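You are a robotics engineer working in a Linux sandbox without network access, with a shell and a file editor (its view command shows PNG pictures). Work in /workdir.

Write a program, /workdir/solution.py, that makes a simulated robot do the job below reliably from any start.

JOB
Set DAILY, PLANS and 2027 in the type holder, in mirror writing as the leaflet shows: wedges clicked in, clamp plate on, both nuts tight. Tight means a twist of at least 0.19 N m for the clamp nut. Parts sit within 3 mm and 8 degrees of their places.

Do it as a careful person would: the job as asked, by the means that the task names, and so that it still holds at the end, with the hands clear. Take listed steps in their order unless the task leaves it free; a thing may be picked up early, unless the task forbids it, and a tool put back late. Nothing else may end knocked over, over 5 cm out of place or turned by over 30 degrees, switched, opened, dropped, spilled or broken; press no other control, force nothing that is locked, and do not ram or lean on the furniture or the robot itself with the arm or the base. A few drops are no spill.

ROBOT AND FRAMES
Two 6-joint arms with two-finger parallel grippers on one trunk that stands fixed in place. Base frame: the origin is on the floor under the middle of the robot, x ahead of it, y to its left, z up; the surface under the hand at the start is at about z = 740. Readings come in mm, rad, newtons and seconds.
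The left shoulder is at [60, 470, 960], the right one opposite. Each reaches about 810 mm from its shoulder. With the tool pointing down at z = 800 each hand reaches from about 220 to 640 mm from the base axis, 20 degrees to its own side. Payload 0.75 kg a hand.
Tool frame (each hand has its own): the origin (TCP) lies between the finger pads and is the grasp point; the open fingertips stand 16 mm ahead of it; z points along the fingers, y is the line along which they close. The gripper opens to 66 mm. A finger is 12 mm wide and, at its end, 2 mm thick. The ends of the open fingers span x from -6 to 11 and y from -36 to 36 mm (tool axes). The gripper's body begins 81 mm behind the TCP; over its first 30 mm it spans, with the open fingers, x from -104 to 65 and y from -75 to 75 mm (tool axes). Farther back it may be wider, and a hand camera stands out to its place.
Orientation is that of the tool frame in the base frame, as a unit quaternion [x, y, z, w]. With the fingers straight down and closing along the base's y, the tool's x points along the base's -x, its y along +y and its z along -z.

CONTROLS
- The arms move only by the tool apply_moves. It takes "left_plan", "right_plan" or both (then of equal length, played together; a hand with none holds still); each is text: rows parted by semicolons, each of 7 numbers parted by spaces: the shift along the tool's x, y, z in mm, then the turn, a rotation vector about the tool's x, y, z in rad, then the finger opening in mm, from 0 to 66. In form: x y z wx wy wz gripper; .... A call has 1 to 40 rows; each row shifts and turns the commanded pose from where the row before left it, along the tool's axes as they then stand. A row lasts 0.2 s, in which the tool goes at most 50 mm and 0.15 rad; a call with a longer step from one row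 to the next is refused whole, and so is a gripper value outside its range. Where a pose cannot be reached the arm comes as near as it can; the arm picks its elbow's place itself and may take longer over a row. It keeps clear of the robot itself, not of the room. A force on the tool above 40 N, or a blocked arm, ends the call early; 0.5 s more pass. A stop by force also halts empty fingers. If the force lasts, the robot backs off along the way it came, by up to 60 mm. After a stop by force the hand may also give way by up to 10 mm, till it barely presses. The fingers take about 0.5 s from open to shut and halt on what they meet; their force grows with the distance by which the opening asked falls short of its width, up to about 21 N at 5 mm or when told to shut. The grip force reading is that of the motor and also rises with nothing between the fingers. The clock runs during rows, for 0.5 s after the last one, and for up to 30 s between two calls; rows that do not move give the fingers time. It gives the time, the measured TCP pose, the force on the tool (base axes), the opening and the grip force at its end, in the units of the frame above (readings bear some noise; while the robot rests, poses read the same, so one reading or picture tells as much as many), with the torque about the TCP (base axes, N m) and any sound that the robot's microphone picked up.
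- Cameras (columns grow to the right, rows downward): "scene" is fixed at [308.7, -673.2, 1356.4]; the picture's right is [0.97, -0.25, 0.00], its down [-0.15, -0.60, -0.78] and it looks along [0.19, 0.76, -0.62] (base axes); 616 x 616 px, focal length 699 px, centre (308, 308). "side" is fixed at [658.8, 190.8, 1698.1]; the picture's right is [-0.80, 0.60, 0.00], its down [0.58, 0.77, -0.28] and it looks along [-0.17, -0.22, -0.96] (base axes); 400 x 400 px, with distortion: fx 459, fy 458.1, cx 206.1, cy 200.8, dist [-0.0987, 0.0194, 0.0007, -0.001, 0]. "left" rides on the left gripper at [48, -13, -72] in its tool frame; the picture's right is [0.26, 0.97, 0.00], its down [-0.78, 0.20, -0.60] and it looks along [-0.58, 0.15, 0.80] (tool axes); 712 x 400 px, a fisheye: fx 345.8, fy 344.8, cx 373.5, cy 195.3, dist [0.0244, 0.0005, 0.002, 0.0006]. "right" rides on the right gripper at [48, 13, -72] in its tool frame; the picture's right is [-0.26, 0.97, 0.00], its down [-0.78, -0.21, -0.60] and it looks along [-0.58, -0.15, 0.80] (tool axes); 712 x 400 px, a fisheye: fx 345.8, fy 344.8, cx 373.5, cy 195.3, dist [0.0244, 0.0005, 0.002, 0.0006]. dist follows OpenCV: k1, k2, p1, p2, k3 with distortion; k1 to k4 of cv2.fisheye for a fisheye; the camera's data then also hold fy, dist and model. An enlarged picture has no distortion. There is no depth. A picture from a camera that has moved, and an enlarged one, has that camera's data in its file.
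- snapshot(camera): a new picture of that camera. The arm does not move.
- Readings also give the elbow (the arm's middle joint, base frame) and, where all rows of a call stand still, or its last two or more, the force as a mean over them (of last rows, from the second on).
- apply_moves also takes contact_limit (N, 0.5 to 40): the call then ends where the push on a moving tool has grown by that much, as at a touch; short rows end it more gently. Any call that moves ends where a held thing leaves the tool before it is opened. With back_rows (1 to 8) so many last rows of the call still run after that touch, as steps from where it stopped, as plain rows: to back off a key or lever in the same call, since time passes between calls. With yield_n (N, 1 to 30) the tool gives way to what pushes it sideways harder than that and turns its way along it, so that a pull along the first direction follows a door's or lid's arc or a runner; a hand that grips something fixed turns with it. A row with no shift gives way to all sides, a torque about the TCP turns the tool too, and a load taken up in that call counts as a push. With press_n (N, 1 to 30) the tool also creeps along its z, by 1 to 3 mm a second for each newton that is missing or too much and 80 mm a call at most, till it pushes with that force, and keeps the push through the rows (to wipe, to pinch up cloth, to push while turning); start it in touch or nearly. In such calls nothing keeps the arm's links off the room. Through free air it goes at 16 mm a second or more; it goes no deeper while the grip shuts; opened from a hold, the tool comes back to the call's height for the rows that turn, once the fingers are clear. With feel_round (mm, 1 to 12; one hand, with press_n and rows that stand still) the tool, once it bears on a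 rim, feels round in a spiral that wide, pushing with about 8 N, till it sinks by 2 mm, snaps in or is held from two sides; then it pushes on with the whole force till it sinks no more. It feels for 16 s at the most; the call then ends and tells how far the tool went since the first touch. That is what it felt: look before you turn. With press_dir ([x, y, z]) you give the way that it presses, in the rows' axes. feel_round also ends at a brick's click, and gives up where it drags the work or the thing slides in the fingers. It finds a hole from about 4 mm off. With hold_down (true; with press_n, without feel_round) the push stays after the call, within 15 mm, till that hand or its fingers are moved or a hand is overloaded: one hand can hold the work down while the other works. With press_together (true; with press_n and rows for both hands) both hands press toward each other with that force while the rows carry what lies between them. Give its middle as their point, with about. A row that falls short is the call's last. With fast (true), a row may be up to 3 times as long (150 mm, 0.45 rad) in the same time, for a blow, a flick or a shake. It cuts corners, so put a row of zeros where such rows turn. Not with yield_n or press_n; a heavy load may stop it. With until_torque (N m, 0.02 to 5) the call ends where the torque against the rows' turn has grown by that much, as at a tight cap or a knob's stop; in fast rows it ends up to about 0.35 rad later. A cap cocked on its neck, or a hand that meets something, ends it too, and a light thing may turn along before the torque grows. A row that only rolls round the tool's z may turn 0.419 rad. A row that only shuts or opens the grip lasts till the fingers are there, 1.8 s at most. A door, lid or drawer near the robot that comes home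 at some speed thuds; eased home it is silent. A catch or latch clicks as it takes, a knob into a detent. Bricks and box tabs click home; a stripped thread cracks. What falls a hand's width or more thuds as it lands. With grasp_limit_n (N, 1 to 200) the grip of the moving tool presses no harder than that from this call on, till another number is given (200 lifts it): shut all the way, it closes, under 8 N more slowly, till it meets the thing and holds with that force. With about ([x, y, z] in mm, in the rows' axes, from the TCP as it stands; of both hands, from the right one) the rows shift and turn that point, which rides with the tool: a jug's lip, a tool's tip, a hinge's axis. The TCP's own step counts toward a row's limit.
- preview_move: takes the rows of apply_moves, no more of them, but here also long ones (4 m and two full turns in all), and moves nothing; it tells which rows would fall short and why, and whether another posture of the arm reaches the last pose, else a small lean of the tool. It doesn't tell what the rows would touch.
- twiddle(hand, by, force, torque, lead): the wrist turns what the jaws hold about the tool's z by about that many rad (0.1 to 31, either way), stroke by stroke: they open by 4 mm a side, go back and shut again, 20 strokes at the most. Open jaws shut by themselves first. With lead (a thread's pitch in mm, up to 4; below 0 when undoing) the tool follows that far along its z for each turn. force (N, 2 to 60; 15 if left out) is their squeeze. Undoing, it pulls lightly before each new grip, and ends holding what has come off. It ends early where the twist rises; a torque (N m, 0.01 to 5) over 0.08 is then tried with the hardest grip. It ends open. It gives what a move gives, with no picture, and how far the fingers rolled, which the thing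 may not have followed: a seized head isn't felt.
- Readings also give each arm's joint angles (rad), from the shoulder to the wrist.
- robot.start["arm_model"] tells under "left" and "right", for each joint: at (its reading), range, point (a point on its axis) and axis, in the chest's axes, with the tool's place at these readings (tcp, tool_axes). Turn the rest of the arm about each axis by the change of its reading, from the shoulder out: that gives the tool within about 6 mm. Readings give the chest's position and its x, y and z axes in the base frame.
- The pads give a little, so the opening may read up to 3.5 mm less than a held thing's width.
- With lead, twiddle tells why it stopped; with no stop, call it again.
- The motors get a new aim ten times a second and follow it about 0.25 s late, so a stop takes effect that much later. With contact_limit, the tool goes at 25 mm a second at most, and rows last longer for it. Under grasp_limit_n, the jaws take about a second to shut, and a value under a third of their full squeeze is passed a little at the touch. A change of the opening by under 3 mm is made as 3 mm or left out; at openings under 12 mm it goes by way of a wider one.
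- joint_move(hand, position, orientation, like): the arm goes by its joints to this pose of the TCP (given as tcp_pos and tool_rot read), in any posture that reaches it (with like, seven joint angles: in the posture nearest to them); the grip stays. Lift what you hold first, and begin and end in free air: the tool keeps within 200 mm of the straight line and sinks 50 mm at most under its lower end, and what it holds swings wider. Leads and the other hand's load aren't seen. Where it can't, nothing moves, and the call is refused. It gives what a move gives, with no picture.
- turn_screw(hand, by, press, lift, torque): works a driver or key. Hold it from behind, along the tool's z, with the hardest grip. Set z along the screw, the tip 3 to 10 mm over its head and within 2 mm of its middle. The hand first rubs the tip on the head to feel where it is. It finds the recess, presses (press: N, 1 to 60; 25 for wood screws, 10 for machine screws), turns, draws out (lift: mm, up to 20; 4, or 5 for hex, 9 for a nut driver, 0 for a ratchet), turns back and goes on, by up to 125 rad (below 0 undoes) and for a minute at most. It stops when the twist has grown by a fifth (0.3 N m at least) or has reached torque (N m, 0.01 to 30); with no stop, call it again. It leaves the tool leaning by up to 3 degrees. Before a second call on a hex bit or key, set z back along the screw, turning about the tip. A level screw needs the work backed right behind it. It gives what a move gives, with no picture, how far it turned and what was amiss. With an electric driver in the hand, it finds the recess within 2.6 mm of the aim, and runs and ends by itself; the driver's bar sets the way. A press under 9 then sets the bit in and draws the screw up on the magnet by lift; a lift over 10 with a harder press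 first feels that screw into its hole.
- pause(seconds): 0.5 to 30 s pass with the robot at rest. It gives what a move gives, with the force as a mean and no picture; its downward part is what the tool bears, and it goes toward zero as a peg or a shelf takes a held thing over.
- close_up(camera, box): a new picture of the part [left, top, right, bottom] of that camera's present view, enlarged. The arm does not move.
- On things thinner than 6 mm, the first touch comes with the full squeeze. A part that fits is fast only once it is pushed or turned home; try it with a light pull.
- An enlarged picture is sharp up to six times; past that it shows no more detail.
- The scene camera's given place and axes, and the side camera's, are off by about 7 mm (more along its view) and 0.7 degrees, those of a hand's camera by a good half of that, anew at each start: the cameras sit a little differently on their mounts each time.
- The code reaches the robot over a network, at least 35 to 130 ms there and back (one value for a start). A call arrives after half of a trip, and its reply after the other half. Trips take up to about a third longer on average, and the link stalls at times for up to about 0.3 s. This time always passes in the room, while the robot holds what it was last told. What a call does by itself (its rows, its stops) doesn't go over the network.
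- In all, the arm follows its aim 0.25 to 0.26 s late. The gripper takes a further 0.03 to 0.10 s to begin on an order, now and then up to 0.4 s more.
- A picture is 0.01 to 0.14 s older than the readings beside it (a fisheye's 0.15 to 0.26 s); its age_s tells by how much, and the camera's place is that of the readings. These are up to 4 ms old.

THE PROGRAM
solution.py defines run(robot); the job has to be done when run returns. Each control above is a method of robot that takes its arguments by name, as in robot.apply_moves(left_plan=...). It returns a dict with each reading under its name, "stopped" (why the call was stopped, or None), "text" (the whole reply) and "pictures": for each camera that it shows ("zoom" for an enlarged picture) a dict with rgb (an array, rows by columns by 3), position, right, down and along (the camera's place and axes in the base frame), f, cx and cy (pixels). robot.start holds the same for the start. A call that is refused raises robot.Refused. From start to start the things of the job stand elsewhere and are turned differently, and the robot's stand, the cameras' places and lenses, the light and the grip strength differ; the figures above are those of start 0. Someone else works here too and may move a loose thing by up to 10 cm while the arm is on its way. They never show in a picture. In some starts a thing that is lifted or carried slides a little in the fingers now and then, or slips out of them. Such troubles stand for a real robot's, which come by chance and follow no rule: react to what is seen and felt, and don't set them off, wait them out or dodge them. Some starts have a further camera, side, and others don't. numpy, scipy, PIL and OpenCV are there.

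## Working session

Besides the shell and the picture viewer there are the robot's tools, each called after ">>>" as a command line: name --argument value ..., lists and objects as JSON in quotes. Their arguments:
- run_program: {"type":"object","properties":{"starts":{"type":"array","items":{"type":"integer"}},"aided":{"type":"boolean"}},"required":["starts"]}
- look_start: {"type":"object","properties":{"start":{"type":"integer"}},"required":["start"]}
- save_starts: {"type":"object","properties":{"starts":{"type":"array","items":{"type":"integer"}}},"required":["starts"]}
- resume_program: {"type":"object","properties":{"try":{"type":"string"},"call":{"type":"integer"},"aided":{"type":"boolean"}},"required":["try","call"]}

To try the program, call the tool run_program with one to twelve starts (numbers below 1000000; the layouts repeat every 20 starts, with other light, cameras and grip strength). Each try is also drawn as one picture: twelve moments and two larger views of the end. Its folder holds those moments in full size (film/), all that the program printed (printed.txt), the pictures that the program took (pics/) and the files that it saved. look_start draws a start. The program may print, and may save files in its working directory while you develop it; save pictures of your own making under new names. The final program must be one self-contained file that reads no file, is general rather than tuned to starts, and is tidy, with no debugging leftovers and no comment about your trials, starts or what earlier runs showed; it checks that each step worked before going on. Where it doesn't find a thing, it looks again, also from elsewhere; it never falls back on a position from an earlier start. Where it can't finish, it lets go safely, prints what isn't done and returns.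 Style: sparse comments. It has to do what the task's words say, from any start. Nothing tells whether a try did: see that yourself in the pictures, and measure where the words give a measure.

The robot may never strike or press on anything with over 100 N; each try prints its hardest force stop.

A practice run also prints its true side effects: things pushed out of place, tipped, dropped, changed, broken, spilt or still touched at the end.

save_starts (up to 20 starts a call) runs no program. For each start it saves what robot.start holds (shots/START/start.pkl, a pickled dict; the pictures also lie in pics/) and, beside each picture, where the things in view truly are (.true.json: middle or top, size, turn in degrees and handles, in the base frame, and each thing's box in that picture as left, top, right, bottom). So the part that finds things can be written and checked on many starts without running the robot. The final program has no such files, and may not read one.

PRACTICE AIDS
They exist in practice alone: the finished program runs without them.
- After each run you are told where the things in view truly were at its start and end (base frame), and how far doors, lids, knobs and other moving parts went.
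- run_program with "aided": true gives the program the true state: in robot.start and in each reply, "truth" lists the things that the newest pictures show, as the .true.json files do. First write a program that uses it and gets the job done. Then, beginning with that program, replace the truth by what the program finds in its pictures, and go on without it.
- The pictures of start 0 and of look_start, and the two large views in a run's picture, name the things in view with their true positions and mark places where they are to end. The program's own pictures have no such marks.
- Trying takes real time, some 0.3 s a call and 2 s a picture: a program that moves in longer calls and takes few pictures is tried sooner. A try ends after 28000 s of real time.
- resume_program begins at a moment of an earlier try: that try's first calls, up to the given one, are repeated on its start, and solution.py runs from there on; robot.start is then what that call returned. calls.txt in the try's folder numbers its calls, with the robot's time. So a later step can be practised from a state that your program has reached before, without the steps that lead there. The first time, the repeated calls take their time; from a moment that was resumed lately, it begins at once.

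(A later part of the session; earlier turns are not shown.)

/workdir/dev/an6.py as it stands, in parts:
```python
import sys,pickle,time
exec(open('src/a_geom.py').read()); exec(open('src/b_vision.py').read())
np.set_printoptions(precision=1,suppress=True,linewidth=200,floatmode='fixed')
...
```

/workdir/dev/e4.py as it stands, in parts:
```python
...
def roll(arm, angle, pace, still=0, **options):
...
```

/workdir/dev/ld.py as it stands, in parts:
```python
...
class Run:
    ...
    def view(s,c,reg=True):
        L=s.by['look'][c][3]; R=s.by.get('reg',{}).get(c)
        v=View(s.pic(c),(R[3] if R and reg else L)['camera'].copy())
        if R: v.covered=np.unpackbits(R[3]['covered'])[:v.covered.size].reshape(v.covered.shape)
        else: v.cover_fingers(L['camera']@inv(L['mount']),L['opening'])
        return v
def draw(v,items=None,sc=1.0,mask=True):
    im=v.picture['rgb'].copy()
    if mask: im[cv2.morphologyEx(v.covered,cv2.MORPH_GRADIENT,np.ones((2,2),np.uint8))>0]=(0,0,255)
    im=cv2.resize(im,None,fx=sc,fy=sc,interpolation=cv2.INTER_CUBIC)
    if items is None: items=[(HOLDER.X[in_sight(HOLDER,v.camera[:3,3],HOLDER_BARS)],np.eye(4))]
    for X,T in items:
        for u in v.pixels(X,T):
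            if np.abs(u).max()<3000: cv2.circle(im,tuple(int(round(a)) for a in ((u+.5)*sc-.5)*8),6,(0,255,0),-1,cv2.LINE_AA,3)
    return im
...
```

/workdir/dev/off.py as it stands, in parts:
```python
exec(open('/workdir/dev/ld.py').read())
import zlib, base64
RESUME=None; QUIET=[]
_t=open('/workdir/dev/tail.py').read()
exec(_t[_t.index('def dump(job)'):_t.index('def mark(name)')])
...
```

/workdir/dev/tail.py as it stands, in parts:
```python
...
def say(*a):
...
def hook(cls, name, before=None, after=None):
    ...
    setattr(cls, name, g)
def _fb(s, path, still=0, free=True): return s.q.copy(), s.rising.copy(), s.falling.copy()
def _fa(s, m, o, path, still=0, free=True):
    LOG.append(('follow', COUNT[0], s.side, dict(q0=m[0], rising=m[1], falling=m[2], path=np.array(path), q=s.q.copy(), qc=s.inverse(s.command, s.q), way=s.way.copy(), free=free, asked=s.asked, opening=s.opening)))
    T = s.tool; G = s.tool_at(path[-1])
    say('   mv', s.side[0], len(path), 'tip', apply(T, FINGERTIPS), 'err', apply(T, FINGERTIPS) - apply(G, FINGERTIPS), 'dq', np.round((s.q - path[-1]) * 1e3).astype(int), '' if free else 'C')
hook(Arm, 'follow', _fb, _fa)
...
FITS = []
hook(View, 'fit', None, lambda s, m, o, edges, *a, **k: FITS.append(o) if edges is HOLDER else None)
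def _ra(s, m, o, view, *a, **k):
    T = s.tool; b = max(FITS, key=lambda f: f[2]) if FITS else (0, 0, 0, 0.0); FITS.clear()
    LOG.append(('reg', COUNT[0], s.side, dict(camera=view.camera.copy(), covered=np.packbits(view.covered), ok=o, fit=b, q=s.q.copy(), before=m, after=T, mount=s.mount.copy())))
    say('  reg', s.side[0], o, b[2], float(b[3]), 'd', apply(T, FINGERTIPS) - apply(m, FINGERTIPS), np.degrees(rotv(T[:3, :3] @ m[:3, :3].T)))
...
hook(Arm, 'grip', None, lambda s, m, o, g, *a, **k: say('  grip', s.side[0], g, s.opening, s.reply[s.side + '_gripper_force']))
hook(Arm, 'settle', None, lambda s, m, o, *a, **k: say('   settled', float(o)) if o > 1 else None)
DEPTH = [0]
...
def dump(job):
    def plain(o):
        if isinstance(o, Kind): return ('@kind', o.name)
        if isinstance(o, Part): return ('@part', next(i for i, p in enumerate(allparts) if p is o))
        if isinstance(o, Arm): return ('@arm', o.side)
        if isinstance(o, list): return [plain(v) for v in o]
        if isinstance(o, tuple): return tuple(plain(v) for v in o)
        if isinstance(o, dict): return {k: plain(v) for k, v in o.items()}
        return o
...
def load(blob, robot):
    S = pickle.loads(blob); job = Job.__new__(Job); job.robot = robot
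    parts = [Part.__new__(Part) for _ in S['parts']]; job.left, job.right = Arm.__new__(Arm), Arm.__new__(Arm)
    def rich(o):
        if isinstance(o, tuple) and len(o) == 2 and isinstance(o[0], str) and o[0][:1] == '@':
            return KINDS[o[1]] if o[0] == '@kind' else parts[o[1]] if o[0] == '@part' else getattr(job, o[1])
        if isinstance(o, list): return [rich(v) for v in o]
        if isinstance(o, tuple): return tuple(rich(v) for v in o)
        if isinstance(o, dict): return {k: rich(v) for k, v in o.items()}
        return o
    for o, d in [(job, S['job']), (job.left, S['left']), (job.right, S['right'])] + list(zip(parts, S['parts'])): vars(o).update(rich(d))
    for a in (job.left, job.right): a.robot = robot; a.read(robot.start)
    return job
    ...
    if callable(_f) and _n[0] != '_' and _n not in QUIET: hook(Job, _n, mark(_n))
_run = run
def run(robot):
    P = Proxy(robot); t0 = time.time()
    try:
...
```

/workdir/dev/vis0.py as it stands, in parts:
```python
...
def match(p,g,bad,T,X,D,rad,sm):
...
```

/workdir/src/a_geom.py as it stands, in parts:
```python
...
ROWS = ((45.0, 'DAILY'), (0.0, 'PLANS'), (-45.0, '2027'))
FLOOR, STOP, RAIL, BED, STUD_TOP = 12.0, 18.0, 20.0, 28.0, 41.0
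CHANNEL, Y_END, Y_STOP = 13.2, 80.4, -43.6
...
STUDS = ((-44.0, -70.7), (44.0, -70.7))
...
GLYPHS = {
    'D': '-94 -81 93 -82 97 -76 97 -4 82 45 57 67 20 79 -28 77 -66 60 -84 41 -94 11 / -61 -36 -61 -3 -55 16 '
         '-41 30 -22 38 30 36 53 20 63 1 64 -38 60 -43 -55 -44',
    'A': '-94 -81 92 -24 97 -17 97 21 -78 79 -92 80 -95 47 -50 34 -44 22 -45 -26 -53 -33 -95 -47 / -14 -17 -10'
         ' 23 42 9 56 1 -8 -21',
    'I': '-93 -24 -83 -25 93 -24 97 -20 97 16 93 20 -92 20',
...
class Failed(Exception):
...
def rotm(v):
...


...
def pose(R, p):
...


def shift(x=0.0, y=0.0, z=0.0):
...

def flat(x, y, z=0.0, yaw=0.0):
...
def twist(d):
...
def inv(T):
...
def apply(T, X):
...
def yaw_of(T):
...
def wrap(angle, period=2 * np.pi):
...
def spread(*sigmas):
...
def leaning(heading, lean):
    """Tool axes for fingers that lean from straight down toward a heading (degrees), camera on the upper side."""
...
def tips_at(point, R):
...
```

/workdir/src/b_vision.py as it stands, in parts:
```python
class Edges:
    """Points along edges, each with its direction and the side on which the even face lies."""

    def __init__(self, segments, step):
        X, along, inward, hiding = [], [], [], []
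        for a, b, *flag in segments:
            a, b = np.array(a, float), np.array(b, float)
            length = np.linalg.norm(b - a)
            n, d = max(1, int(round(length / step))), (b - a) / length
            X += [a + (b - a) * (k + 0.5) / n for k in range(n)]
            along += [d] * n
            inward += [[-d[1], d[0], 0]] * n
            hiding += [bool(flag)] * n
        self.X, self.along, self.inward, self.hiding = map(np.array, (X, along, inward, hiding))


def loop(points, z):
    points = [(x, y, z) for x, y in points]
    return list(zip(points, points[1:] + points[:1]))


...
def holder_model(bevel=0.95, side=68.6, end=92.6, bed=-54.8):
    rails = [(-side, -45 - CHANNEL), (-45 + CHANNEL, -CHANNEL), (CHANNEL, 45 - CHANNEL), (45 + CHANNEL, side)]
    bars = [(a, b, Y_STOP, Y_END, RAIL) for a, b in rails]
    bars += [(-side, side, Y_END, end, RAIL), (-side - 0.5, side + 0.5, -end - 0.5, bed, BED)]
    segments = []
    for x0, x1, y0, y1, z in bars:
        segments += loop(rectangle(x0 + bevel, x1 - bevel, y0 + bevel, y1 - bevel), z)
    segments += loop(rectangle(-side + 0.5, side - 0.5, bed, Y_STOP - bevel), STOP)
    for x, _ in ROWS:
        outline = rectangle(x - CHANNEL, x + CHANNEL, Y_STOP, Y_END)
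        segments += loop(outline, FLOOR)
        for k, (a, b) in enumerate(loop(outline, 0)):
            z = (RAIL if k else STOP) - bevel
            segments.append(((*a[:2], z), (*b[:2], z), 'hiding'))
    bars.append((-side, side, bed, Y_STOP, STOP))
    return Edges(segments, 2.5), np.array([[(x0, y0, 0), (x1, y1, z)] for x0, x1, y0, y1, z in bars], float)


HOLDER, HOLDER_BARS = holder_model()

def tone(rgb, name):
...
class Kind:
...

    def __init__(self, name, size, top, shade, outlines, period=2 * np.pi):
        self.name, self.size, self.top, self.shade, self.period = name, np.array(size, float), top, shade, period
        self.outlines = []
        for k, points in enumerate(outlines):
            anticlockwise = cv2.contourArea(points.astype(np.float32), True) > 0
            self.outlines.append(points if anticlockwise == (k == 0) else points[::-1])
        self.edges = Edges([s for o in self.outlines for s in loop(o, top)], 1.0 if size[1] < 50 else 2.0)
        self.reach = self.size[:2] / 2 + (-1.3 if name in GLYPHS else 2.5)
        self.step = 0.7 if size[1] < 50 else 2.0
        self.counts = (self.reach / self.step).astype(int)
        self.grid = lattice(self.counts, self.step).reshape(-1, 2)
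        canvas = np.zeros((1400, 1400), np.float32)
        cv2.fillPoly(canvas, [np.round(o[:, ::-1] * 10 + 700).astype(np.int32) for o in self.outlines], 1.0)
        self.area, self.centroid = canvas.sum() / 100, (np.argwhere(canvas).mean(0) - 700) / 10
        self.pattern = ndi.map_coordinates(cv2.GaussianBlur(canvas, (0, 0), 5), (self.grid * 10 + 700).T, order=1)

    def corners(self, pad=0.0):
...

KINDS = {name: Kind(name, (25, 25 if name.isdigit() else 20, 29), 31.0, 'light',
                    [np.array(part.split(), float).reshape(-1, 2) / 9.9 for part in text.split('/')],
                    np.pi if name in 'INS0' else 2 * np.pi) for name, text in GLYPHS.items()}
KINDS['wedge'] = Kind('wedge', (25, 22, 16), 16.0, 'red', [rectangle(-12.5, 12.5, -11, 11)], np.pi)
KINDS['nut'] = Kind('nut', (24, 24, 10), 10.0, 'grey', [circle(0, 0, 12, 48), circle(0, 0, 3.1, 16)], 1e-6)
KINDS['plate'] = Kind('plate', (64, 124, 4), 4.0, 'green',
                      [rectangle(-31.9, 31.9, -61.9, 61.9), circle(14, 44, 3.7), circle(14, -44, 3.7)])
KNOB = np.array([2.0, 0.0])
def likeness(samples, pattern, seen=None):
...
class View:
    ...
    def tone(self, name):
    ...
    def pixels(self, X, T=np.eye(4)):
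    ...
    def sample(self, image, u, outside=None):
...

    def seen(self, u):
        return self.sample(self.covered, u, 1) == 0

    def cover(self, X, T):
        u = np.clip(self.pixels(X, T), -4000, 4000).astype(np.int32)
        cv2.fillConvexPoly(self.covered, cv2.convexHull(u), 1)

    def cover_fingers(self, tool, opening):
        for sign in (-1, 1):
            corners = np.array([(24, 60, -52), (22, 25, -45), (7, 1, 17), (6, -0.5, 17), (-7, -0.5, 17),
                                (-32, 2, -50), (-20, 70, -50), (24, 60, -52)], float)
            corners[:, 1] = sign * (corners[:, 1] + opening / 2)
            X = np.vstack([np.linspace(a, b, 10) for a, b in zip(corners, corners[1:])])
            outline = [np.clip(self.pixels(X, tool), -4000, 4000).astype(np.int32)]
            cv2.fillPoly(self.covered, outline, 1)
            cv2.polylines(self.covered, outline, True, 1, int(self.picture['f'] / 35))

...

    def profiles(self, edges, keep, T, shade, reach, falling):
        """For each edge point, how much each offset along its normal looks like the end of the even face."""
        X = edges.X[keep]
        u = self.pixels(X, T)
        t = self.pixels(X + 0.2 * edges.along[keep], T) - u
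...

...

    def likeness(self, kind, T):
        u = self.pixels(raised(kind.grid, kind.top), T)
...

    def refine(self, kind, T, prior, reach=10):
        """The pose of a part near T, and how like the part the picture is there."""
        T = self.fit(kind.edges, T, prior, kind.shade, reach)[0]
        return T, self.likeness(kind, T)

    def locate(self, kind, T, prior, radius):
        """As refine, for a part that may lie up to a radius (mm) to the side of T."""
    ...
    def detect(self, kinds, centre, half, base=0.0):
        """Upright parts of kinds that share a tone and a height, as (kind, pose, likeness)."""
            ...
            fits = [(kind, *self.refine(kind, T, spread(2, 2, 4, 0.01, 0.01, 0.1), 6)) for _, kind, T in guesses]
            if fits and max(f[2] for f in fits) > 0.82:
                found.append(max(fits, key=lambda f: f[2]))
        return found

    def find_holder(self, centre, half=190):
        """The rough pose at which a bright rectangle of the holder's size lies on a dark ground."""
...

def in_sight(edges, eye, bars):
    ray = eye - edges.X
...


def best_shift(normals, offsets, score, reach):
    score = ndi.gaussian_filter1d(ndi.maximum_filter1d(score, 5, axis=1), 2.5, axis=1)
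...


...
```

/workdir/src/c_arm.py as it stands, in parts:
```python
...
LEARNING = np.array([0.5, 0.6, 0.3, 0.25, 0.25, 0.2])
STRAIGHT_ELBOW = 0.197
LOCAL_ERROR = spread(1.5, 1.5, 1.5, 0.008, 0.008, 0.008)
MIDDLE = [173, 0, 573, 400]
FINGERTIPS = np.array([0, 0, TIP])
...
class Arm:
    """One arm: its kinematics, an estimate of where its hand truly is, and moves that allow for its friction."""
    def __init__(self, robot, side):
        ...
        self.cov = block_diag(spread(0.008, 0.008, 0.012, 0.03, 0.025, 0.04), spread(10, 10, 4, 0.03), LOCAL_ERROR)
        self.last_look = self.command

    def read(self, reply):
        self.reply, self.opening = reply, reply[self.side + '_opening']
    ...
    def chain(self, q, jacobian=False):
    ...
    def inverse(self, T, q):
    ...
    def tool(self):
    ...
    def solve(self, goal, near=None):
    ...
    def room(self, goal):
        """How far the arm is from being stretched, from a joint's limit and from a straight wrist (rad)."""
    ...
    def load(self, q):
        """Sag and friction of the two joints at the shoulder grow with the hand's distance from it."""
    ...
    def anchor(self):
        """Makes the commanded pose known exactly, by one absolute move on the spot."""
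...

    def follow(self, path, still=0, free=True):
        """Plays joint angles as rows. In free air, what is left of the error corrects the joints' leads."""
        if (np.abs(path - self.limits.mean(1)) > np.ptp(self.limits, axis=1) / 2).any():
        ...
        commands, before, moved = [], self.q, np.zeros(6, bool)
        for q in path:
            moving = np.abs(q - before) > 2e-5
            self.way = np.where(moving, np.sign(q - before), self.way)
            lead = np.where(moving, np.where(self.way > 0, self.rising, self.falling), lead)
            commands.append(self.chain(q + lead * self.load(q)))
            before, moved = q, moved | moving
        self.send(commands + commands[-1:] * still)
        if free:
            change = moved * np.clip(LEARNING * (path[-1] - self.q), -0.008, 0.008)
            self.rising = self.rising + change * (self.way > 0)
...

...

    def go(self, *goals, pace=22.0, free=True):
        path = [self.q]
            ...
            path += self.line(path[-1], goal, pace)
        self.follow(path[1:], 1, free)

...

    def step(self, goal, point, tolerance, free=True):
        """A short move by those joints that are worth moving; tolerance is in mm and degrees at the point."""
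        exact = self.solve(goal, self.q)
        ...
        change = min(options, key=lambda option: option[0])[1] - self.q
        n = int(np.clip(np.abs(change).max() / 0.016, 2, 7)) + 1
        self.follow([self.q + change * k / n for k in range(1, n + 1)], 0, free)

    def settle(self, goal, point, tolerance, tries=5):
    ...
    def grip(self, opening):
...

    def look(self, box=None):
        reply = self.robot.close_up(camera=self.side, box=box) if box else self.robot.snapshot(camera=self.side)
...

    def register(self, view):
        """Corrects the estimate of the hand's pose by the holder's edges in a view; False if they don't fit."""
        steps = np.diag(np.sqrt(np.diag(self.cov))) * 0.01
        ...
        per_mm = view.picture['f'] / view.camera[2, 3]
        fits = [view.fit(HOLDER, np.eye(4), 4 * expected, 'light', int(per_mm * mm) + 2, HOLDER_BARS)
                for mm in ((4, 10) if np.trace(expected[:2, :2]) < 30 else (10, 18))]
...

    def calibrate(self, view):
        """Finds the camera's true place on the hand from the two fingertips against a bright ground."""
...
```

```bash
cd /workdir && cp -r src /tmp/src_old && python3 - <<'EOF'
s=open('src/b_vision.py').read()
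# ---- edges with their own tone and cover level
a=s.index("class Edges:"); b=s.index("def loop(")
s='''# What may cover a spot in a picture; an outline is looked for under everything up to its own level.
FITTED, HELD, FINGER = 1, 2, 3


class Edges:
    """Points along edges, each with its direction and the side on which the even face lies."""

    def __init__(self, segments, step, shade, level, bars=None):
        X, along, inward, hiding = [], [], [], []
        for a, b, *flag in segments:
            a, b = np.array(a, float), np.array(b, float)
            length = np.linalg.norm(b - a)
            n, d = max(1, int(round(length / step))), (b - a) / length
            X += [a + (b - a) * (k + 0.5) / n for k in range(n)]
            along += [d] * n
            inward += [[-d[1], d[0], 0]] * n
            hiding += [bool(flag)] * n
        self.X, self.along, self.inward, self.hiding = map(np.array, (X, along, inward, hiding))
        self.shade, self.level, self.bars = shade, level, bars

    def in_sight(self, eye):
        if self.bars is None:
            return np.ones(len(self.X), bool)
        ray = eye - self.X
        behind = (ray * self.inward).sum(1) < 0
        ray = np.where(np.abs(ray) < 1e-9, 1e-9, ray)[:, None]
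        a, b = (self.bars[:, 0] + 0.05 - self.X[:, None]) / ray, (self.bars[:, 1] - 0.05 - self.X[:, None]) / ray
        blocked = (np.maximum(a, b).min(2) > np.maximum(np.minimum(a, b).max(2), 0)).any(1)
        return np.where(self.hiding, behind, ~blocked)


'''+s[b:]
s=s.replace("""    return Edges(segments, 2.5), np.array([[(x0, y0, 0), (x1, y1, z)] for x0, x1, y0, y1, z in bars], float)


HOLDER, HOLDER_BARS = holder_model()""","""    return Edges(segments, 2.5, 'light', 0, np.array([[(x0, y0, 0), (x1, y1, z)] for x0, x1, y0, y1, z in bars], float))


HOLDER = holder_model()""")
s=s.replace("def __init__(self, name, size, top, shade, outlines, period=2 * np.pi):\n        self.name, self.size, self.top, self.shade, self.period = name, np.array(size, float), top, shade, period\n",
"def __init__(self, name, size, top, shade, enough, outlines, period=2 * np.pi):\n        self.name, self.size, self.top, self.shade, self.period = name, np.array(size, float), top, shade, period\n        self.enough = enough\n")
s=s.replace("        self.edges = Edges([s for o in self.outlines for s in loop(o, top)], 1.0 if size[1] < 50 else 2.0)\n",
"        self.segments = np.array([s for o in self.outlines for s in loop(o, top)])\n        self.edges = Edges(self.segments, 1.0 if size[1] < 50 else 2.0, shade, HELD)\n")
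s=s.replace("31.0, 'light',\n","31.0, 'light', 0.75,\n").replace("16.0, 'red', [","16.0, 'red', 0.75, [").replace("10.0, 'grey', [","10.0, 'grey', 0.6, [").replace("4.0, 'green',\n","4.0, 'green', 0.6,\n")
s=s.replace("""    def seen(self, u):
        return self.sample(self.covered, u, 1) == 0

    def cover(self, X, T):
        u = np.clip(self.pixels(X, T), -4000, 4000).astype(np.int32)
        cv2.fillConvexPoly(self.covered, cv2.convexHull(u), 1)
""","""    def seen(self, u, level=HELD):
        return self.sample(self.covered, u, FINGER) <= level

    def cover(self, X, T, level):
        u = np.clip(self.pixels(X, T), -4000, 4000).astype(np.int32)
        self.covered = np.maximum(self.covered, cv2.fillConvexPoly(np.zeros_like(self.covered), cv2.convexHull(u), level))
""")
s=s.replace("cv2.fillPoly(self.covered, outline, 1)","cv2.fillPoly(self.covered, outline, FINGER)").replace("outline, True, 1, int(","outline, True, FINGER, int(")
a=s.index("    def profiles("); b=s.index("    def likeness(self")
s=s[:a]+'''    def profiles(self, edges, T, offsets, reach):
        """For each edge point in view, how much each offset along its normal looks like the end of the even face."""
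        keep = edges.in_sight((inv(T) @ self.camera)[:3, 3]) & self.seen(self.pixels(edges.X, T), edges.level)
        X = edges.X[keep]
        u = self.pixels(X, T)
        t = self.pixels(X + 0.2 * edges.along[keep], T) - u
        t /= np.linalg.norm(t, axis=1, keepdims=True) + 1e-9
        n = np.c_[-t[:, 1], t[:, 0]]
        n *= np.sign(((u - self.pixels(X + 0.2 * edges.inward[keep], T)) * n).sum(1, keepdims=True))
        line = u[:, None] + n[:, None] * offsets[:, None]
        values = sum(self.sample(self.tone(edges.shade), line + k * t[:, None]) for k in (-1.5, 0, 1.5)) / 3
        slope = ndi.gaussian_filter1d(values, 1.2, axis=1, order=1) * 2
        inside = np.roll(values, 6, 1)
        strength, full = (-slope, 0.08) if edges.bars is None else (np.abs(slope), 0.03)
        strength = strength / (inside + 25)
        before = np.roll(ndi.maximum_filter1d(np.abs(slope), 6, axis=1), 8, 1) / (inside + 25)
        a, c = np.roll(strength, 1, 1), np.roll(strength, -1, 1)
        peak = (strength >= a) & (strength > c)
        seen = self.seen(line, edges.level)
        usable = seen & (np.abs(offsets) <= reach) & (inside > 0.3 * np.percentile(values[seen] if seen.any() else 0, 90))
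        score = np.clip((strength - 1.2 * before - 0.008) / full, 0, 1) * peak * usable
        exact = offsets + 0.25 * (a - c) / np.minimum(a - 2 * strength + c, -1e-9)
        return X, u, n, np.where(peak, exact, offsets), score

    def fit(self, outlines, T, prior, reach):
        """Refines a pose on edges. Returns it, its covariance, and the number and share of points that agree."""
        information, d = np.linalg.inv(prior), np.zeros(6)
        steps = np.diag([0.01] * 3 + [1e-4] * 3)
        for k, radius in enumerate([reach] + [r for r in (10, 7, 5, 3.5, 2.5, 2.5) if r < reach]):
            offsets = np.arange(-radius - 7, radius + 3.1, 0.5)
            X, u, n, exact, score = map(np.concatenate, zip(*(self.profiles(edges, T @ twist(d), offsets, radius)
                                                              for edges in outlines)))
            if len(X) < 10:
                return T, prior, 0, 0.0
            expected, width = np.zeros(len(u)), radius / 2
            if k == 0 and reach > 6:
                expected, width = n @ best_shift(n, offsets, score, reach), 4.0
            best = np.arange(len(u)), (score * np.exp(-0.5 * ((offsets - expected[:, None]) / width) ** 2)).argmax(1)
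            found, trust, error = u + n * exact[best][:, None], score[best], expected - exact[best]

            def residual(e):
                return ((self.pixels(X, T @ twist(e)) - found) * n).sum(1)
            for _ in range(3):
                r = residual(d)
                J = np.stack([(residual(d + s) - r) / s.sum() for s in steps], 1)
                w = trust / (1 + (error / (0.7 * width)) ** 2) ** 2 / max(3.0, width ** 2)
                total = (J.T * w) @ J + information
                d = d - np.linalg.solve(total, (J.T * w) @ r + information @ d)
                error = residual(d)
        agree = (np.abs(error) < 1.2) & (trust > 0.3)
        return T @ twist(d), np.linalg.inv(total), int(agree.sum()), agree.mean()

'''+s[b:]
s=s.replace("T = self.fit(kind.edges, T, prior, kind.shade, reach)[0]","T = self.fit([kind.edges], T, prior, reach)[0]")
s=s.replace("            if fits and max(f[2] for f in fits) > 0.82:\n                found.append(max(fits, key=lambda f: f[2]))\n",
"            found += sorted((f for f in fits if f[2] > f[0].enough + 0.1), key=lambda f: -f[2])[:1]\n")
a=s.index("def in_sight(edges"); b=s.index("def best_shift(")
s=s[:a]+s[b:]
open('src/b_vision.py','w').write(s)

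s=open('src/c_arm.py').read()
s=s.replace("STRAIGHT_ELBOW = 0.197\n","STIFFNESS = np.array([43, 265, 227, 10.4, 37, 10.4])\nSTRAIGHT_ELBOW = 0.197\n")
s=s.replace("        self.last_look = self.command\n","        self.last_look = self.command\n        self.part, self.held = None, None\n",1)
s=s.replace("""    def follow(self, path, still=0, free=True):
        \"\"\"Plays joint angles as rows. In free air, what is left of the error corrects the joints' leads.\"\"\"""",
"""    def follow(self, path, still=0, push=None):
        \"\"\"Plays joint angles as rows. Against something, push gives the joints' further leads at the end;
        in free air, what is left of the error corrects the usual leads.\"\"\"""")
s=s.replace("        for q in path:\n            moving","        for k, q in enumerate(path, 1):\n            moving")
s=s.replace("commands.append(self.chain(q + lead * self.load(q)))","commands.append(self.chain(q + lead * self.load(q) + (0 if push is None else push * k / len(path))))")
s=s.replace("        if free:\n            change","        if push is None:\n            change")
s=s.replace("""    def go(self, *goals, pace=22.0, free=True):""","""    def go(self, *goals, pace=22.0):""").replace("self.follow(path[1:], 1, free)","self.follow(path[1:], 1)")
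s=s.replace("""    def step(self, goal, point, tolerance, free=True):
        \"\"\"A short move by those joints that are worth moving; tolerance is in mm and degrees at the point.\"\"\"""",
"""    def leads_for(self, force, point):
        T, J = self.chain(self.q + self.state[:6], True)
        force = rotm([0, 0, self.state[9]]) @ force
        return J.T @ np.r_[force, np.cross(T[:3, :3] @ point, force)] / 1000 / STIFFNESS

    def step(self, goal, point, tolerance, force=None):
        \"\"\"A short move by those joints that are worth moving; tolerance is in mm and degrees at the point.
        A move that is to touch something names the force (N) that the point adds.\"\"\"""")
s=s.replace("""        n = int(np.clip(np.abs(change).max() / 0.016, 2, 7)) + 1
        self.follow([self.q + change * k / n for k in range(1, n + 1)], 0, free)
""","""        n = int(np.clip(max(np.abs(change).max() / 0.016, np.linalg.norm(force or 0) / 4), 2, 7)) + 1
        self.follow([self.q + change * k / n for k in range(1, n + 1)], 0, force and self.leads_for(force, point))
""")
s=s.replace("""    def look(self, box=None):""","""    def roll(self, angle, pace, opening=None, **options):
        \"\"\"Rolls the hand about its own axis, after any change of the grip. True if the call was stopped.\"\"\"
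        n, before, changing = int(abs(angle) / pace) + 1, self.q[5], opening is not None
        self.asked = opening if changing else self.asked
        rows = ['0 0 0 0 0 %.5f %.1f' % (a, self.asked) for a in [0] * 2 * changing + [angle / n] * n]
        self.read(self.robot.apply_moves(**{self.side + '_plan': '; '.join(rows)}, **options))
        if self.reply['stopped']:
            angle = np.sign(angle) * abs(self.q[5] - before)
        self.command = self.command @ flat(0, 0, 0, angle)
        return bool(self.reply['stopped'])

    def look(self, box=None):""")
s=s.replace("""    def register(self, view):
        \"\"\"Corrects the estimate of the hand's pose by the holder's edges in a view; False if they don't fit.\"\"\"""",
"""    def register(self, view, outlines):
        \"\"\"Corrects the estimate of the hand's pose by outlines of known place; False if they don't fit the view.\"\"\"""")
s=s.replace("view.fit(HOLDER, np.eye(4), 4 * expected, 'light', int(per_mm * mm) + 2, HOLDER_BARS)","view.fit(outlines, np.eye(4), 4 * expected, int(per_mm * mm) + 2)")
open('src/c_arm.py','w').write(s)
EOF
cat > src/d_job.py <<'EOF'
TYPE = [KINDS[name] for name in GLYPHS]
FAMILIES = (TYPE, [KINDS['wedge']], [KINDS['nut']], [KINDS['plate']])
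TRAVEL_HEIGHT = 92.0
FINE = np.array([0.8, 0.8, 1.2, 1.5, 1.0, 1.0])
FAIR = np.array([1.5, 1.5, 2.5, 2.0, 2.0, 2.0])
TOUCH = (0, 0, 0)
PLATE_PLACE = flat(0, -56.7, BED, -np.pi / 2)
NUT_SEAT = BED + 4
TIGHT = 0.19


class Part:
    def __init__(self, kind, T):
        self.kind, self.pose, self.fitted, self.landmark = kind, T, False, None

    @property
    def xy(self):
        return self.pose[:2, 3]


def grasp(heading, lean, ahead, height, at=(0, 0)):
    """A tool pose in a part's frame, with the fingertips at a height and a little ahead of a point."""
    a = np.radians(heading)
    return tips_at([at[0] + ahead * np.cos(a), at[1] + ahead * np.sin(a), height], leaning(heading, lean))


class Job:
    def __init__(self, robot):
        self.robot = robot
        self.right, self.left = Arm(robot, 'right'), Arm(robot, 'left')
        self.parts, self.rows = [], [[] for _ in ROWS]

    def other(self, arm):
        return self.left if arm is self.right else self.right

    # Getting about and seeing

    def viewpoint(self, arm, x, y, z):
        return tips_at([x, y, z], leaning(90 * arm.sign, 33))

    def travel(self, arm, goal):
        """Up, across and down to a pose of the tool."""
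        now = arm.tool
        height = max(TRAVEL_HEIGHT, min(now[2, 3], goal[2, 3]))
        arm.go(*[shift(z=height - T[2, 3]) @ T for T in (now, goal) if T[2, 3] < height - 3], goal)

    def park(self, arm):
        goal = self.viewpoint(arm, -70, -290 * arm.sign, 140)
        if np.linalg.norm(arm.tool[:3, 3] - goal[:3, 3]) > 40:
            self.travel(arm, goal)
            arm.anchor()

    def look(self, arm, box=None):
        view = arm.look(box)
        for part in self.parts:
            if part.fitted:
                view.cover(part.kind.corners(1.5), part.pose, FITTED)
        if arm.part:
            view.cover(arm.part.kind.corners(3), arm.tool @ arm.held, HELD)
        return view

    def register(self, arm, view):
        return arm.register(view, [HOLDER] + [part.landmark for part in self.parts if part.landmark])

    def check(self, arm):
        """Takes the hand's pose from the holder, and that of what it holds from the same picture."""
        view = self.look(arm)
        known = self.register(arm, view)
        if arm.part:
            kind = arm.part.kind
            turn = 0.03 if kind.period > 1 else 0.001
            T, alike = view.locate(kind, arm.tool @ arm.held, spread(2, 2, 3, 0.03, 0.02, turn), 6)
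            if alike < kind.enough:
                raise Failed('%s is not in the hand as it was taken' % kind.name)
            arm.held = inv(arm.tool) @ T
        if not known:
            raise Failed('the holder is not where it was')
        return view

    def take_bearings(self, arm):
        self.park(self.other(arm))
        for x, y in ((-10, -30), (-40, 40), (-30, -110), (50, -80), (-100, 0)):
            self.travel(arm, self.viewpoint(arm, x, y * arm.sign, 170))
            found = arm.look().find_holder([x, y * arm.sign])
            if found is None:
                continue
            holder = flat(*arm.state[6:10]) @ found
            arm.state[6:10] = *holder[:3, 3], yaw_of(holder)
            arm.asked = 44
            arm.go(self.viewpoint(arm, 0, -15 * arm.sign, 100))
            if arm.calibrate(arm.look([243, 20, 503, 280])) and self.register(arm, self.look(arm)):
                return
        raise Failed('the type holder was not found')

    def note(self, view, centre, half):
        for family in FAMILIES:
            for kind, T, _ in view.detect(family, centre, half):
                if T[0, 3] < 195:
                    self.parts = [p for p in self.parts if p.fitted or np.linalg.norm(p.xy - T[:2, 3]) > 15]
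                    self.parts.append(Part(kind, flat(*T[:2, 3], 0, yaw_of(T))))

    def survey(self, arm):
        arm.asked = 66
        for x, y in ((-12, 190), (-12, 285), (115, 215)):
            self.travel(arm, self.viewpoint(arm, x, -y * arm.sign, 150))
            self.note(arm.look(MIDDLE), [x, -y * arm.sign], 150)

    def measure(self, view, part):
        """Where a fitted part lies, or None if it isn't seen at its place."""
        T, alike = view.locate(part.kind, part.pose, spread(2, 2, 2, 0.01, 0.01, 0.04), 8)
        return T if alike > part.kind.enough else None

    # Taking and letting go

    def loose(self, name):
        return min((p for p in self.parts if p.kind.name == name and not p.fitted), key=lambda p: p.xy[1])

    def pick(self, arm, part, local, opening, width, depth_tolerance=1.5):
        kind = part.kind
        self.park(self.other(arm))
        arm.asked = opening
        self.travel(arm, shift(z=max(32, 50 - apply(local, FINGERTIPS)[2])) @ part.pose @ local)
        view = self.check(arm) if part.fitted else self.look(arm)
        turn = 0.05 if kind.period > 1 else 0.001
        T, alike = view.locate(kind, part.pose, spread(3, 3, 5, 0.01, 0.01, turn), 8 if part.fitted else 20)
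        if alike < kind.enough + 0.1:
            raise Failed('%s is not where it was' % kind.name)
        part.pose = flat(*T[:2, 3], FLOOR if part.fitted else T[2, 3], yaw_of(T))
        goal = part.pose @ local
        arm.settle(shift(z=20) @ goal, FINGERTIPS, FAIR * 1.3, 3)
        arm.step(shift(z=3) @ goal, FINGERTIPS, FAIR)
        arm.settle(goal, FINGERTIPS, np.array([1.4, 1.4, depth_tolerance, 2, 2, 2]), 4)
        held = inv(arm.tool) @ part.pose
        arm.grip(0)
        if not width - 4.5 < arm.opening < width + 1.5:
            raise Failed('no grip on %s' % kind.name)
        if kind.name not in ('nut', 'plate'):
            across = held[:3, 0] * np.sign(held[1, 0])
            held[:3, :3] = rotm(np.cross(across, [0, 1, 0])) @ held[:3, :3]
        middle = apply(held, [*(KNOB if kind.name == 'plate' else (0, 0)), apply(local, FINGERTIPS)[2]])
        arm.part, arm.held, part.fitted, part.landmark = part, shift(y=-middle[1]) @ held, False, None

    def release(self, arm, T, opening, rise=35):
        part = arm.part
        arm.grip(opening)
        arm.part, part.pose, part.fitted = None, T, True
        arm.go(shift(z=rise) @ arm.tool, pace=10)

    # The channels

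    def lower_into_channel(self, arm, x, y, nudge=0.0):
        """Dips one edge of the held part into the channel, brings it to the rail and levels the part there.
        With a nudge, the part comes down that far short of y and first finds what stands ahead of it."""
        def tilted(dx, dy, z):
            return shift(x - CHANNEL + dx, y + dy, z) @ twist([0, 0, 0, 0, -0.12, 0]) @ shift(x=12.5) @ inv(arm.held)

        def edge():
            return apply(arm.held, [-12.5, 0, 0])
        self.travel(arm, tilted(3.5, -nudge, 56))
        self.check(arm)
        arm.settle(tilted(3.5, -nudge, 49), edge(), FAIR * [1.3, 1.3, 2, 1, 1, 1], 3)
        arm.settle(tilted(3.5, -nudge, 27), edge(), FAIR, 2)
        self.check(arm)
        arm.settle(tilted(3.5, -nudge, 23.5), edge(), FINE * [1.5, 2, 1.4, 1.5, 1.5, 1.2], 4)
        ahead, force = (1.0, (0, 0.5, 0)) if nudge else (0, TOUCH)
        if nudge:
            arm.step(tilted(3.5, ahead, 23.5), edge(), FAIR, force)
        arm.step(tilted(3, ahead, 16.5), edge(), FAIR, force)
        arm.step(tilted(-1, ahead, 16), edge(), FAIR, force)
        arm.step(flat(x - 1.5, y + ahead, FLOOR) @ inv(arm.held), edge(), FINE, force)
        self.check(arm)
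        if (arm.tool @ arm.held)[2, 3] > FLOOR + 5:
            raise Failed('%s did not go into its channel' % arm.part.kind.name)

    def place_of(self, index, k):
        widths = [KINDS[name].size[1] for name in ROWS[index][1][::-1]]
        return Y_END - sum(widths[:k]) - widths[k] / 2

    def slide(self, arm, index):
        """Pushes the held block, the last of its row, toward the closed end as far as the arm reaches; lets it go."""
        x, row, bottom = ROWS[index][0], self.rows[index], arm.held[:3, 3]

        def at(y):
            return flat(x, y, FLOOR - 1) @ inv(arm.held)

        def now():
            return (arm.tool @ arm.held)[1, 3]
        home = self.place_of(index, len(row) - 1)
        goal = next((y for y in np.arange(home, now(), -1.0) if arm.room(at(y)) > 0.4), now())
        for _ in range(8):
            if now() > goal - 4:
                break
            arm.step(at(min(now() + 14, goal)), bottom, FAIR, (0, 0.5, 0))
        for _ in range(3 if goal == home else 0):
            arm.step(at(home + 1.5), bottom, FAIR, (0, 1.5, 0))
            if now() > home - 0.8:
                break
        self.check(arm)
        T = arm.tool @ arm.held
        if T[2, 3] > FLOOR + 6 or abs(T[0, 3] - x) > 2.5:
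            raise Failed('%s came out of its channel' % arm.part.kind.name)
        self.release(arm, flat(x, T[1, 3], FLOOR), 34)
        for k in range(len(row) - 2, -1, -1):
            packed = row[k + 1].xy[1] + (row[k].kind.size[1] + row[k + 1].kind.size[1]) / 2
            row[k].pose = flat(x, min(max(row[k].xy[1], packed), self.place_of(index, k)), FLOOR)

    def close_row(self, index):
        """Takes the last block again where it stands, and slides the row shut with it."""
        part, x = self.rows[index][-1], ROWS[index][0]
        ends = part.pose, flat(x, self.place_of(index, len(self.rows[index]) - 1), FLOOR)
        options = [(arm, grasp(90 * arm.sign, 35, 3, 18)) for arm in (self.left, self.right)]
        arm, local = max(options, key=lambda o: (min(o[0].room(ends[0] @ o[1]), 0.4), o[0].room(ends[1] @ o[1])))
        self.pick(arm, part, local, 36, 25)
        self.slide(arm, index)

    def slot(self, arm, index, kind, local):
        row, x, half = self.rows[index], ROWS[index][0], kind.size[1] / 2
        top = row[-1].xy[1] - row[-1].kind.size[1] / 2 - (6 if arm is self.right else 9) if row else Y_END - 7
        return next((y for y in np.arange(top - half, Y_STOP + half + 5, -1.0) if arm.room(flat(x, y, FLOOR) @ local) > 0.44), None)

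    def set_type(self, index, name):
        part = self.loose(name)
        arm = self.right if part.xy[1] < 0 else self.left
        local = grasp(90 * arm.sign, 33, 3, 18)
        if self.slot(arm, index, part.kind, local) is None:
            self.close_row(index)
        y = self.slot(arm, index, part.kind, local)
        if y is None:
            raise Failed('there is no room for %s' % name)
        part.pose = flat(*part.xy, 0, wrap(yaw_of(part.pose), part.kind.period))
        self.pick(arm, part, local, 46, 25)
        self.lower_into_channel(arm, ROWS[index][0], y)
        self.rows[index].append(part)
        self.slide(arm, index)
        return arm

    def finish_row(self, arm, index):
        """Checks that every block of a row stands in its place, and makes the row a landmark."""
        x, row = ROWS[index][0], self.rows[index]
        for _ in range(3):
            arm.asked = 66
            self.travel(arm, self.viewpoint(arm, x, 10 if arm is self.left else -15, 105))
            view = self.check(arm)
            poses = [self.measure(view, part) for part in row]
            if any(T is None for T in poses):
                raise Failed('a block of %s is not in its place' % ROWS[index][1])
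            for part, T in zip(row, poses):
                part.pose = flat(*T[:2, 3], FLOOR, yaw_of(T))
            if row[-1].xy[1] > self.place_of(index, len(row) - 1) - 1.2:
                for part in row:
                    part.landmark = Edges(apply(part.pose, part.kind.segments), 4, 'light', FITTED)
                return
            self.close_row(index)
            self.park(self.other(arm))
        raise Failed('%s could not be pushed together' % ROWS[index][1])

    def set_wedge(self, index):
        arm, part, last = self.right, self.loose('wedge'), self.rows[index][-1]
        x, y = ROWS[index][0], last.xy[1] - last.kind.size[1] / 2 - 11
        part.pose = flat(*part.xy, 0, wrap(yaw_of(part.pose), np.pi))
        self.pick(arm, part, grasp(90, 30, 1.5, 9.5), 44, 25, 1.2)
        self.lower_into_channel(arm, x, y, 3.5)
        self.release(arm, flat(x, y - 0.5, FLOOR), 34, 30)
        self.press_wedge(arm, part)

    def press_wedge(self, arm, part):
        corner = FINGERTIPS + [-5, 0, 0]

        def at(z):
            return pose(R, np.r_[part.xy - [0, 1], z] - R @ corner)
        for heading, lean in ((90, 10), (70, 12), (60, 15), (60, 18), (60, 22)):
            R = leaning(heading, lean)
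            if arm.room(at(BED)) > 0.55:
                break
        arm.asked = 0
        arm.go(at(58))
        self.check(arm)
        arm.settle(at(49), corner, FAIR, 2)
        arm.settle(at(37), corner, FAIR * [1, 1, 1, 1.5, 1.5, 2], 3)
        for force in (3, 10, 18, 26, 32):
            arm.step(at(BED - 1), corner, FAIR, (0, 0, -force))
            if 'click' in arm.reply['text']:
                break
        arm.go(at(62), pace=10)
        self.check(arm)

    # The clamp

    def set_plate(self):
        arm, part = self.left, self.loose('plate')

        def merit(local):
            ends = part.pose @ local, PLATE_PLACE @ local
            return min(arm.room(T) for T in ends) - 0.3 * (np.ptp([arm.solve(T)[5] for T in ends]) > np.pi)
        self.pick(arm, part, max((grasp(h, 28, 3.5, 9, KNOB) for h in range(-20, 110, 3)), key=merit), 36, 14)

        def at(z):
            return shift(z=z - BED) @ PLATE_PLACE @ inv(arm.held)

        def between_holes():
            return apply(arm.held, [14, 0, 0])
        arm.go(shift(z=70) @ arm.tool, at(75), at(60))
        for _ in range(6):
            self.check(arm)
            arm.settle(at(47), between_holes(), FAIR, 2)
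            self.check(arm)
            arm.settle(at(43.5), between_holes(), np.array([0.7, 0.7, 1.5, 1.2, 1.2, 0.6]))
            for z in (37, 30, BED):
                arm.step(at(z), between_holes(), FINE, TOUCH)
            self.check(arm)
            if (arm.tool @ arm.held)[2, 3] < BED + 5:
                break
            arm.step(at(47), between_holes(), FAIR, TOUCH)
        else:
            raise Failed('the plate did not go over the studs')
        self.release(arm, PLATE_PLACE, 30, 50)
        T = self.measure(self.check(arm), part)
        if T is None or np.linalg.norm(T[:3, 3] - PLATE_PLACE[:3, 3]) > 2.5:
            raise Failed('the plate does not lie in its place')
        part.pose = flat(*T[:2, 3], BED, yaw_of(T))
        part.landmark = Edges(apply(part.pose, part.kind.segments[:4]), 2.5, 'green', FITTED)

    def start_nut(self, stud):
        arm, part = self.right, self.loose('nut')
        part.pose = flat(*part.xy)
        self.pick(arm, part, grasp(58, 24, 2, 4.5), 46, 24, 1.2)

        def at(z):
            return flat(*stud, z) @ inv(arm.held)
        self.travel(arm, at(60))
        for _ in range(6):
            self.check(arm)
            arm.settle(at(47), arm.held[:3, 3], FAIR, 2)
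            self.check(arm)
            arm.settle(at(43), arm.held[:3, 3], np.array([0.5, 0.5, 1.2, 1.5, 1.5, 3]))
            for z in (39, 36):
                arm.step(at(z), arm.held[:3, 3], FINE * [0.6, 0.6, 1, 1, 1.5, 3], TOUCH)
            self.check(arm)
            T = arm.tool @ arm.held
            if T[2, 3] < STUD_TOP - 1 and np.linalg.norm(T[:2, 3] - stud) < 1.5:
                break
            arm.step(at(46), arm.held[:3, 3], FAIR, TOUCH)
        else:
            raise Failed('the nut did not go onto its stud')
        self.release(arm, flat(*stud, STUD_TOP - 2), 36, 30)
        return part

    def tighten(self, part):
        """Runs a nut down by rolling the wrist. Where the hand has to lean, it does so along the line of the grip."""
        arm, stroke = self.right, 2.4
        x, y = (apply(flat(*arm.state[6:10]), part.pose[:3, 3]) - arm.points[0])[:2]
        for lean in range(15):
            R = leaning(np.degrees(np.arctan2(y, x) - arm.state[9]), lean) @ rotm([0, 0, np.pi / 2 - stroke / 2])
            if arm.room(tips_at(part.pose[:3, 3], R)) > 0.4:
                break
        tolerance = np.array([1.3, 1.3, 1.6, 2, 2, 8])

        def aim():
            T, alike = self.look(arm).locate(part.kind, nut, spread(2, 2, 4, 0.02, 0.02, 0.001), 6)
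            if alike < part.kind.enough:
                raise Failed('a nut is off its stud')
            return flat(*T[:3, 3])

        def at(rise=0):
            return tips_at([*nut[:2, 3], max(nut[2, 3] + 2, NUT_SEAT + 3) + rise], R)
        nut, free = part.pose, []
        arm.go(at(35), at(24))
        self.check(arm)
        nut = aim()
        arm.settle(at(13), FINGERTIPS, FAIR, 3)
        for k in range(26):
            arm.settle(at(), FINGERTIPS, tolerance, 3)
            if k % 4 == 0:
                nut = aim()
                arm.settle(at(), FINGERTIPS, tolerance, 3)
            arm.grip(0)
            if arm.roll(stroke, 0.2, until_torque=0.12):
                break
            free.append(arm.reply['right_moment'][2])
            arm.roll(-stroke, 0.4, 34)
            nut = shift(z=-0.5) @ nut
        else:
            raise Failed('a nut did not run down')
        for _ in range(3):
            arm.grip(34)
            arm.anchor()
            arm.settle(at() @ flat(0, 0, 0, 0.8), FINGERTIPS, tolerance, 3)
            arm.grip(0)
            twists = []
            for _ in range(6):
                arm.roll(0.09, 0.035)
                twists.append(STIFFNESS[5] * (arm.inverse(arm.command, arm.q) - arm.q)[5])
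            say('twists', np.round(np.array(twists) * 1000), np.round(np.array(free) * 100))
        arm.grip(36)
        part.pose = flat(*part.xy, NUT_SEAT)
        arm.go(shift(z=40) @ arm.tool, pace=10)

    def set_up(self):
        for arm in (self.left, self.right):
            arm.anchor()
        for arm in (self.left, self.right):
            self.take_bearings(arm)
            self.survey(arm)

    def set_row(self, index):
        arm = self.right
        for name in ROWS[index][1][::-1][len(self.rows[index]):]:
            arm = self.set_type(index, name)
        if not self.rows[index][-1].landmark:
            self.finish_row(arm, index)

    def work(self):
        if not self.parts:
            self.set_up()
        for index in range(3):
            self.set_row(index)
        for index in range(sum(p.fitted for p in self.parts if p.kind.name == 'wedge'), 3):
            self.set_wedge(index)
        if not any(p.fitted for p in self.parts if p.kind.name == 'plate'):
            self.set_plate()
        for stud in STUDS[sum(p.fitted for p in self.parts if p.kind.name == 'nut'):]:
            self.tighten(self.start_nut(stud))
        self.park(self.right)


def run(robot):
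    try:
        Job(robot).work()
    except (Failed, robot.Refused) as trouble:
        print('Not done:', trouble)
EOF
python3 - <<'EOF'
s=open('/workdir/dev/tail.py').read()
s=s.replace("def _fb(s, path, still=0, free=True)","def _fb(s, path, still=0, push=None)").replace("def _fa(s, m, o, path, still=0, free=True):\n","def _fa(s, m, o, path, still=0, push=None):\n    free = push is None\n")
s=s.replace("'' if free else 'C')","*(() if free else ('C', s.reply[s.side + '_contact_force'], 'part', (T @ s.held)[:3, 3] if s.part else '')))")
s=s.replace("lambda s, m, o, edges, *a, **k: FITS.append(o) if edges is HOLDER else None","lambda s, m, o, edges, *a, **k: FITS.append(o) if edges[0] is HOLDER else None")
s=s.replace("covered=np.packbits(view.covered)","covered=cv2.imencode('.png', view.covered)[1]")
s=s.replace("hook(Arm, 'settle'","hook(Arm, 'roll', None, lambda s, m, o, a, *b, **k: say('  roll', float(a), 'q %.2f lead %.0f' % (s.q[5], 1e3 * (s.inverse(s.command, s.q) - s.q)[5]), 'tip', apply(s.tool, FINGERTIPS), 'M %.2f' % s.reply[s.side + '_moment'][2], s.opening))\nhook(Arm, 'settle'")
s=s.replace("        if isinstance(o, Arm): return","        if isinstance(o, Edges): return ('@edges', vars(o))\n        if isinstance(o, Arm): return")
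s=s.replace("            return KINDS[o[1]] if","            if o[0] == '@edges':\n                e = Edges.__new__(Edges); vars(e).update(o[1]); return e\n            return KINDS[o[1]] if")
s=s.replace("    for a in (job.left, job.right): a.robot = robot;","    for p in parts: vars(p).setdefault('landmark', None)\n    for a in (job.left, job.right): vars(a).setdefault('part', None); a.robot = robot;")
s=s.replace("_run = run\n","_run = run\ndef print(*a, _p=print): say('PRINT', *a); _p(*a)\n")
open('/workdir/dev/tail.py','w').write(s)
s=open('/workdir/dev/ld.py').read()
s=s.replace("if R: v.covered=np.unpackbits(R[3]['covered'])[:v.covered.size].reshape(v.covered.shape)","if R and R[3]['covered'].size!=v.covered.size//8: v.covered=cv2.imdecode(R[3]['covered'],0)")
s=s.replace("in_sight(HOLDER,v.camera[:3,3],HOLDER_BARS)","HOLDER.in_sight(v.camera[:3,3])")
open('/workdir/dev/ld.py','w').write(s)
EOF
echo "other viewpoint travel look note slot park check work register measure loose place_of set_row" > dev/quiet.txt
cat > /tmp/t.py <<'EOF'
exec(open('/workdir/dev/ld.py').read())
r=Run('012')
import re
np.set_printoptions(precision=2)
for l in open(r.dir+'/log.txt'):
    m=re.match(r' *(\d+)   fit (\w+) \[(.*?)\] \[(.*?)\] moved .*\] (.*)',l)
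    if not m or float(m[5])<0.8 or int(m[1])>200: continue
    c=int(m[1]); T=pose(rotm(np.radians(np.array(m[4].split(),float))),np.array(m[3].split(),float))
    v=r.view(c); t=time.time(); T2,a=v.locate(KINDS[m[2]],T@shift(2,-3,1),spread(2,2,3,.03,.02,.03),6); t=time.time()-t
    o=v.fit([HOLDER],np.eye(4),spread(2,2,2,.01,.01,.01),12)
    print(c,m[2],T2[:3,3]-T[:3,3],'%.2f'%a,m[5],'%.2fs'%t,o[0][:3,3],o[2],'%.2f'%o[3])
EOF
python3 /tmp/t.py | head -30
```

```text
34 Y [-0.08 -0.05 -0.68] 0.98 0.98 0.02s [-0.04  0.04 -0.07] 424 0.74
41 Y [-0.04  0.02 -0.52] 0.98 0.98 0.02s [0.02 0.07 0.04] 404 0.72
46 Y [-0.06 -0.03 -0.46] 0.98 0.98 0.02s [-0.08 -0.06 -0.18] 378 0.73
70 L [0.49 0.29 1.61] 0.96 0.97 0.02s [-0.00  0.02  0.01] 403 0.70
74 L [0.39 0.10 1.76] 0.96 0.97 0.02s [-0.06 -0.01 -0.15] 409 0.71
81 L [0.57 0.08 1.68] 0.97 0.98 0.02s [-0.05  0.02 -0.13] 387 0.73
100 I [-0.08 -0.03  0.10] 0.99 0.98 0.02s [0.07 0.29 0.31] 360 0.63
107 I [-0.14 -0.02  0.06] 0.98 0.97 0.02s [-0.10 -0.02 -0.25] 394 0.68
112 I [-0.06 -0.03  0.18] 0.99 0.98 0.02s [-0.00 -0.06 -0.03] 349 0.67
122 I [-0.06 -0.16  1.14] 0.82 0.83 0.02s [-0.48  0.34 -0.54] 262 0.57
131 S [-0.11  0.07 -0.66] 0.98 0.98 0.02s [-0.05 -0.98 -0.17] 300 0.59
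135 S [-0.04  0.06 -0.66] 0.98 0.98 0.02s [ 0.03 -0.20  0.13] 250 0.59
142 S [-0.16  0.04 -0.63] 0.98 0.98 0.02s [ 0.21 -0.96  0.43] 238 0.58
154 N [-0.17 -0.04 -0.50] 0.96 0.96 0.02s [ 0.05 -0.13  0.00] 245 0.45
158 N [-0.03 -0.09 -0.49] 0.96 0.96 0.02s [ 0.03 -0.29 -0.09] 266 0.49
163 N [-0.15 -0.03 -0.39] 0.97 0.96 0.02s [ 0.02 -0.45 -0.42] 214 0.44
174 A [-0.14 -0.05 -0.40] 0.98 0.98 0.02s [ 0.01 -0.01  0.03] 469 0.73
180 A [-0.08 -0.02 -0.45] 0.98 0.98 0.02s [ 0.02 -0.03  0.06] 410 0.74
184 A [-0.16  0.02 -0.39] 0.98 0.98 0.02s [-0.00 -0.04 -0.05] 346 0.65
196 L [ 0.20 -0.03  0.13] 0.99 0.97 0.02s [-0.02 -0.06  0.03] 427 0.73
```

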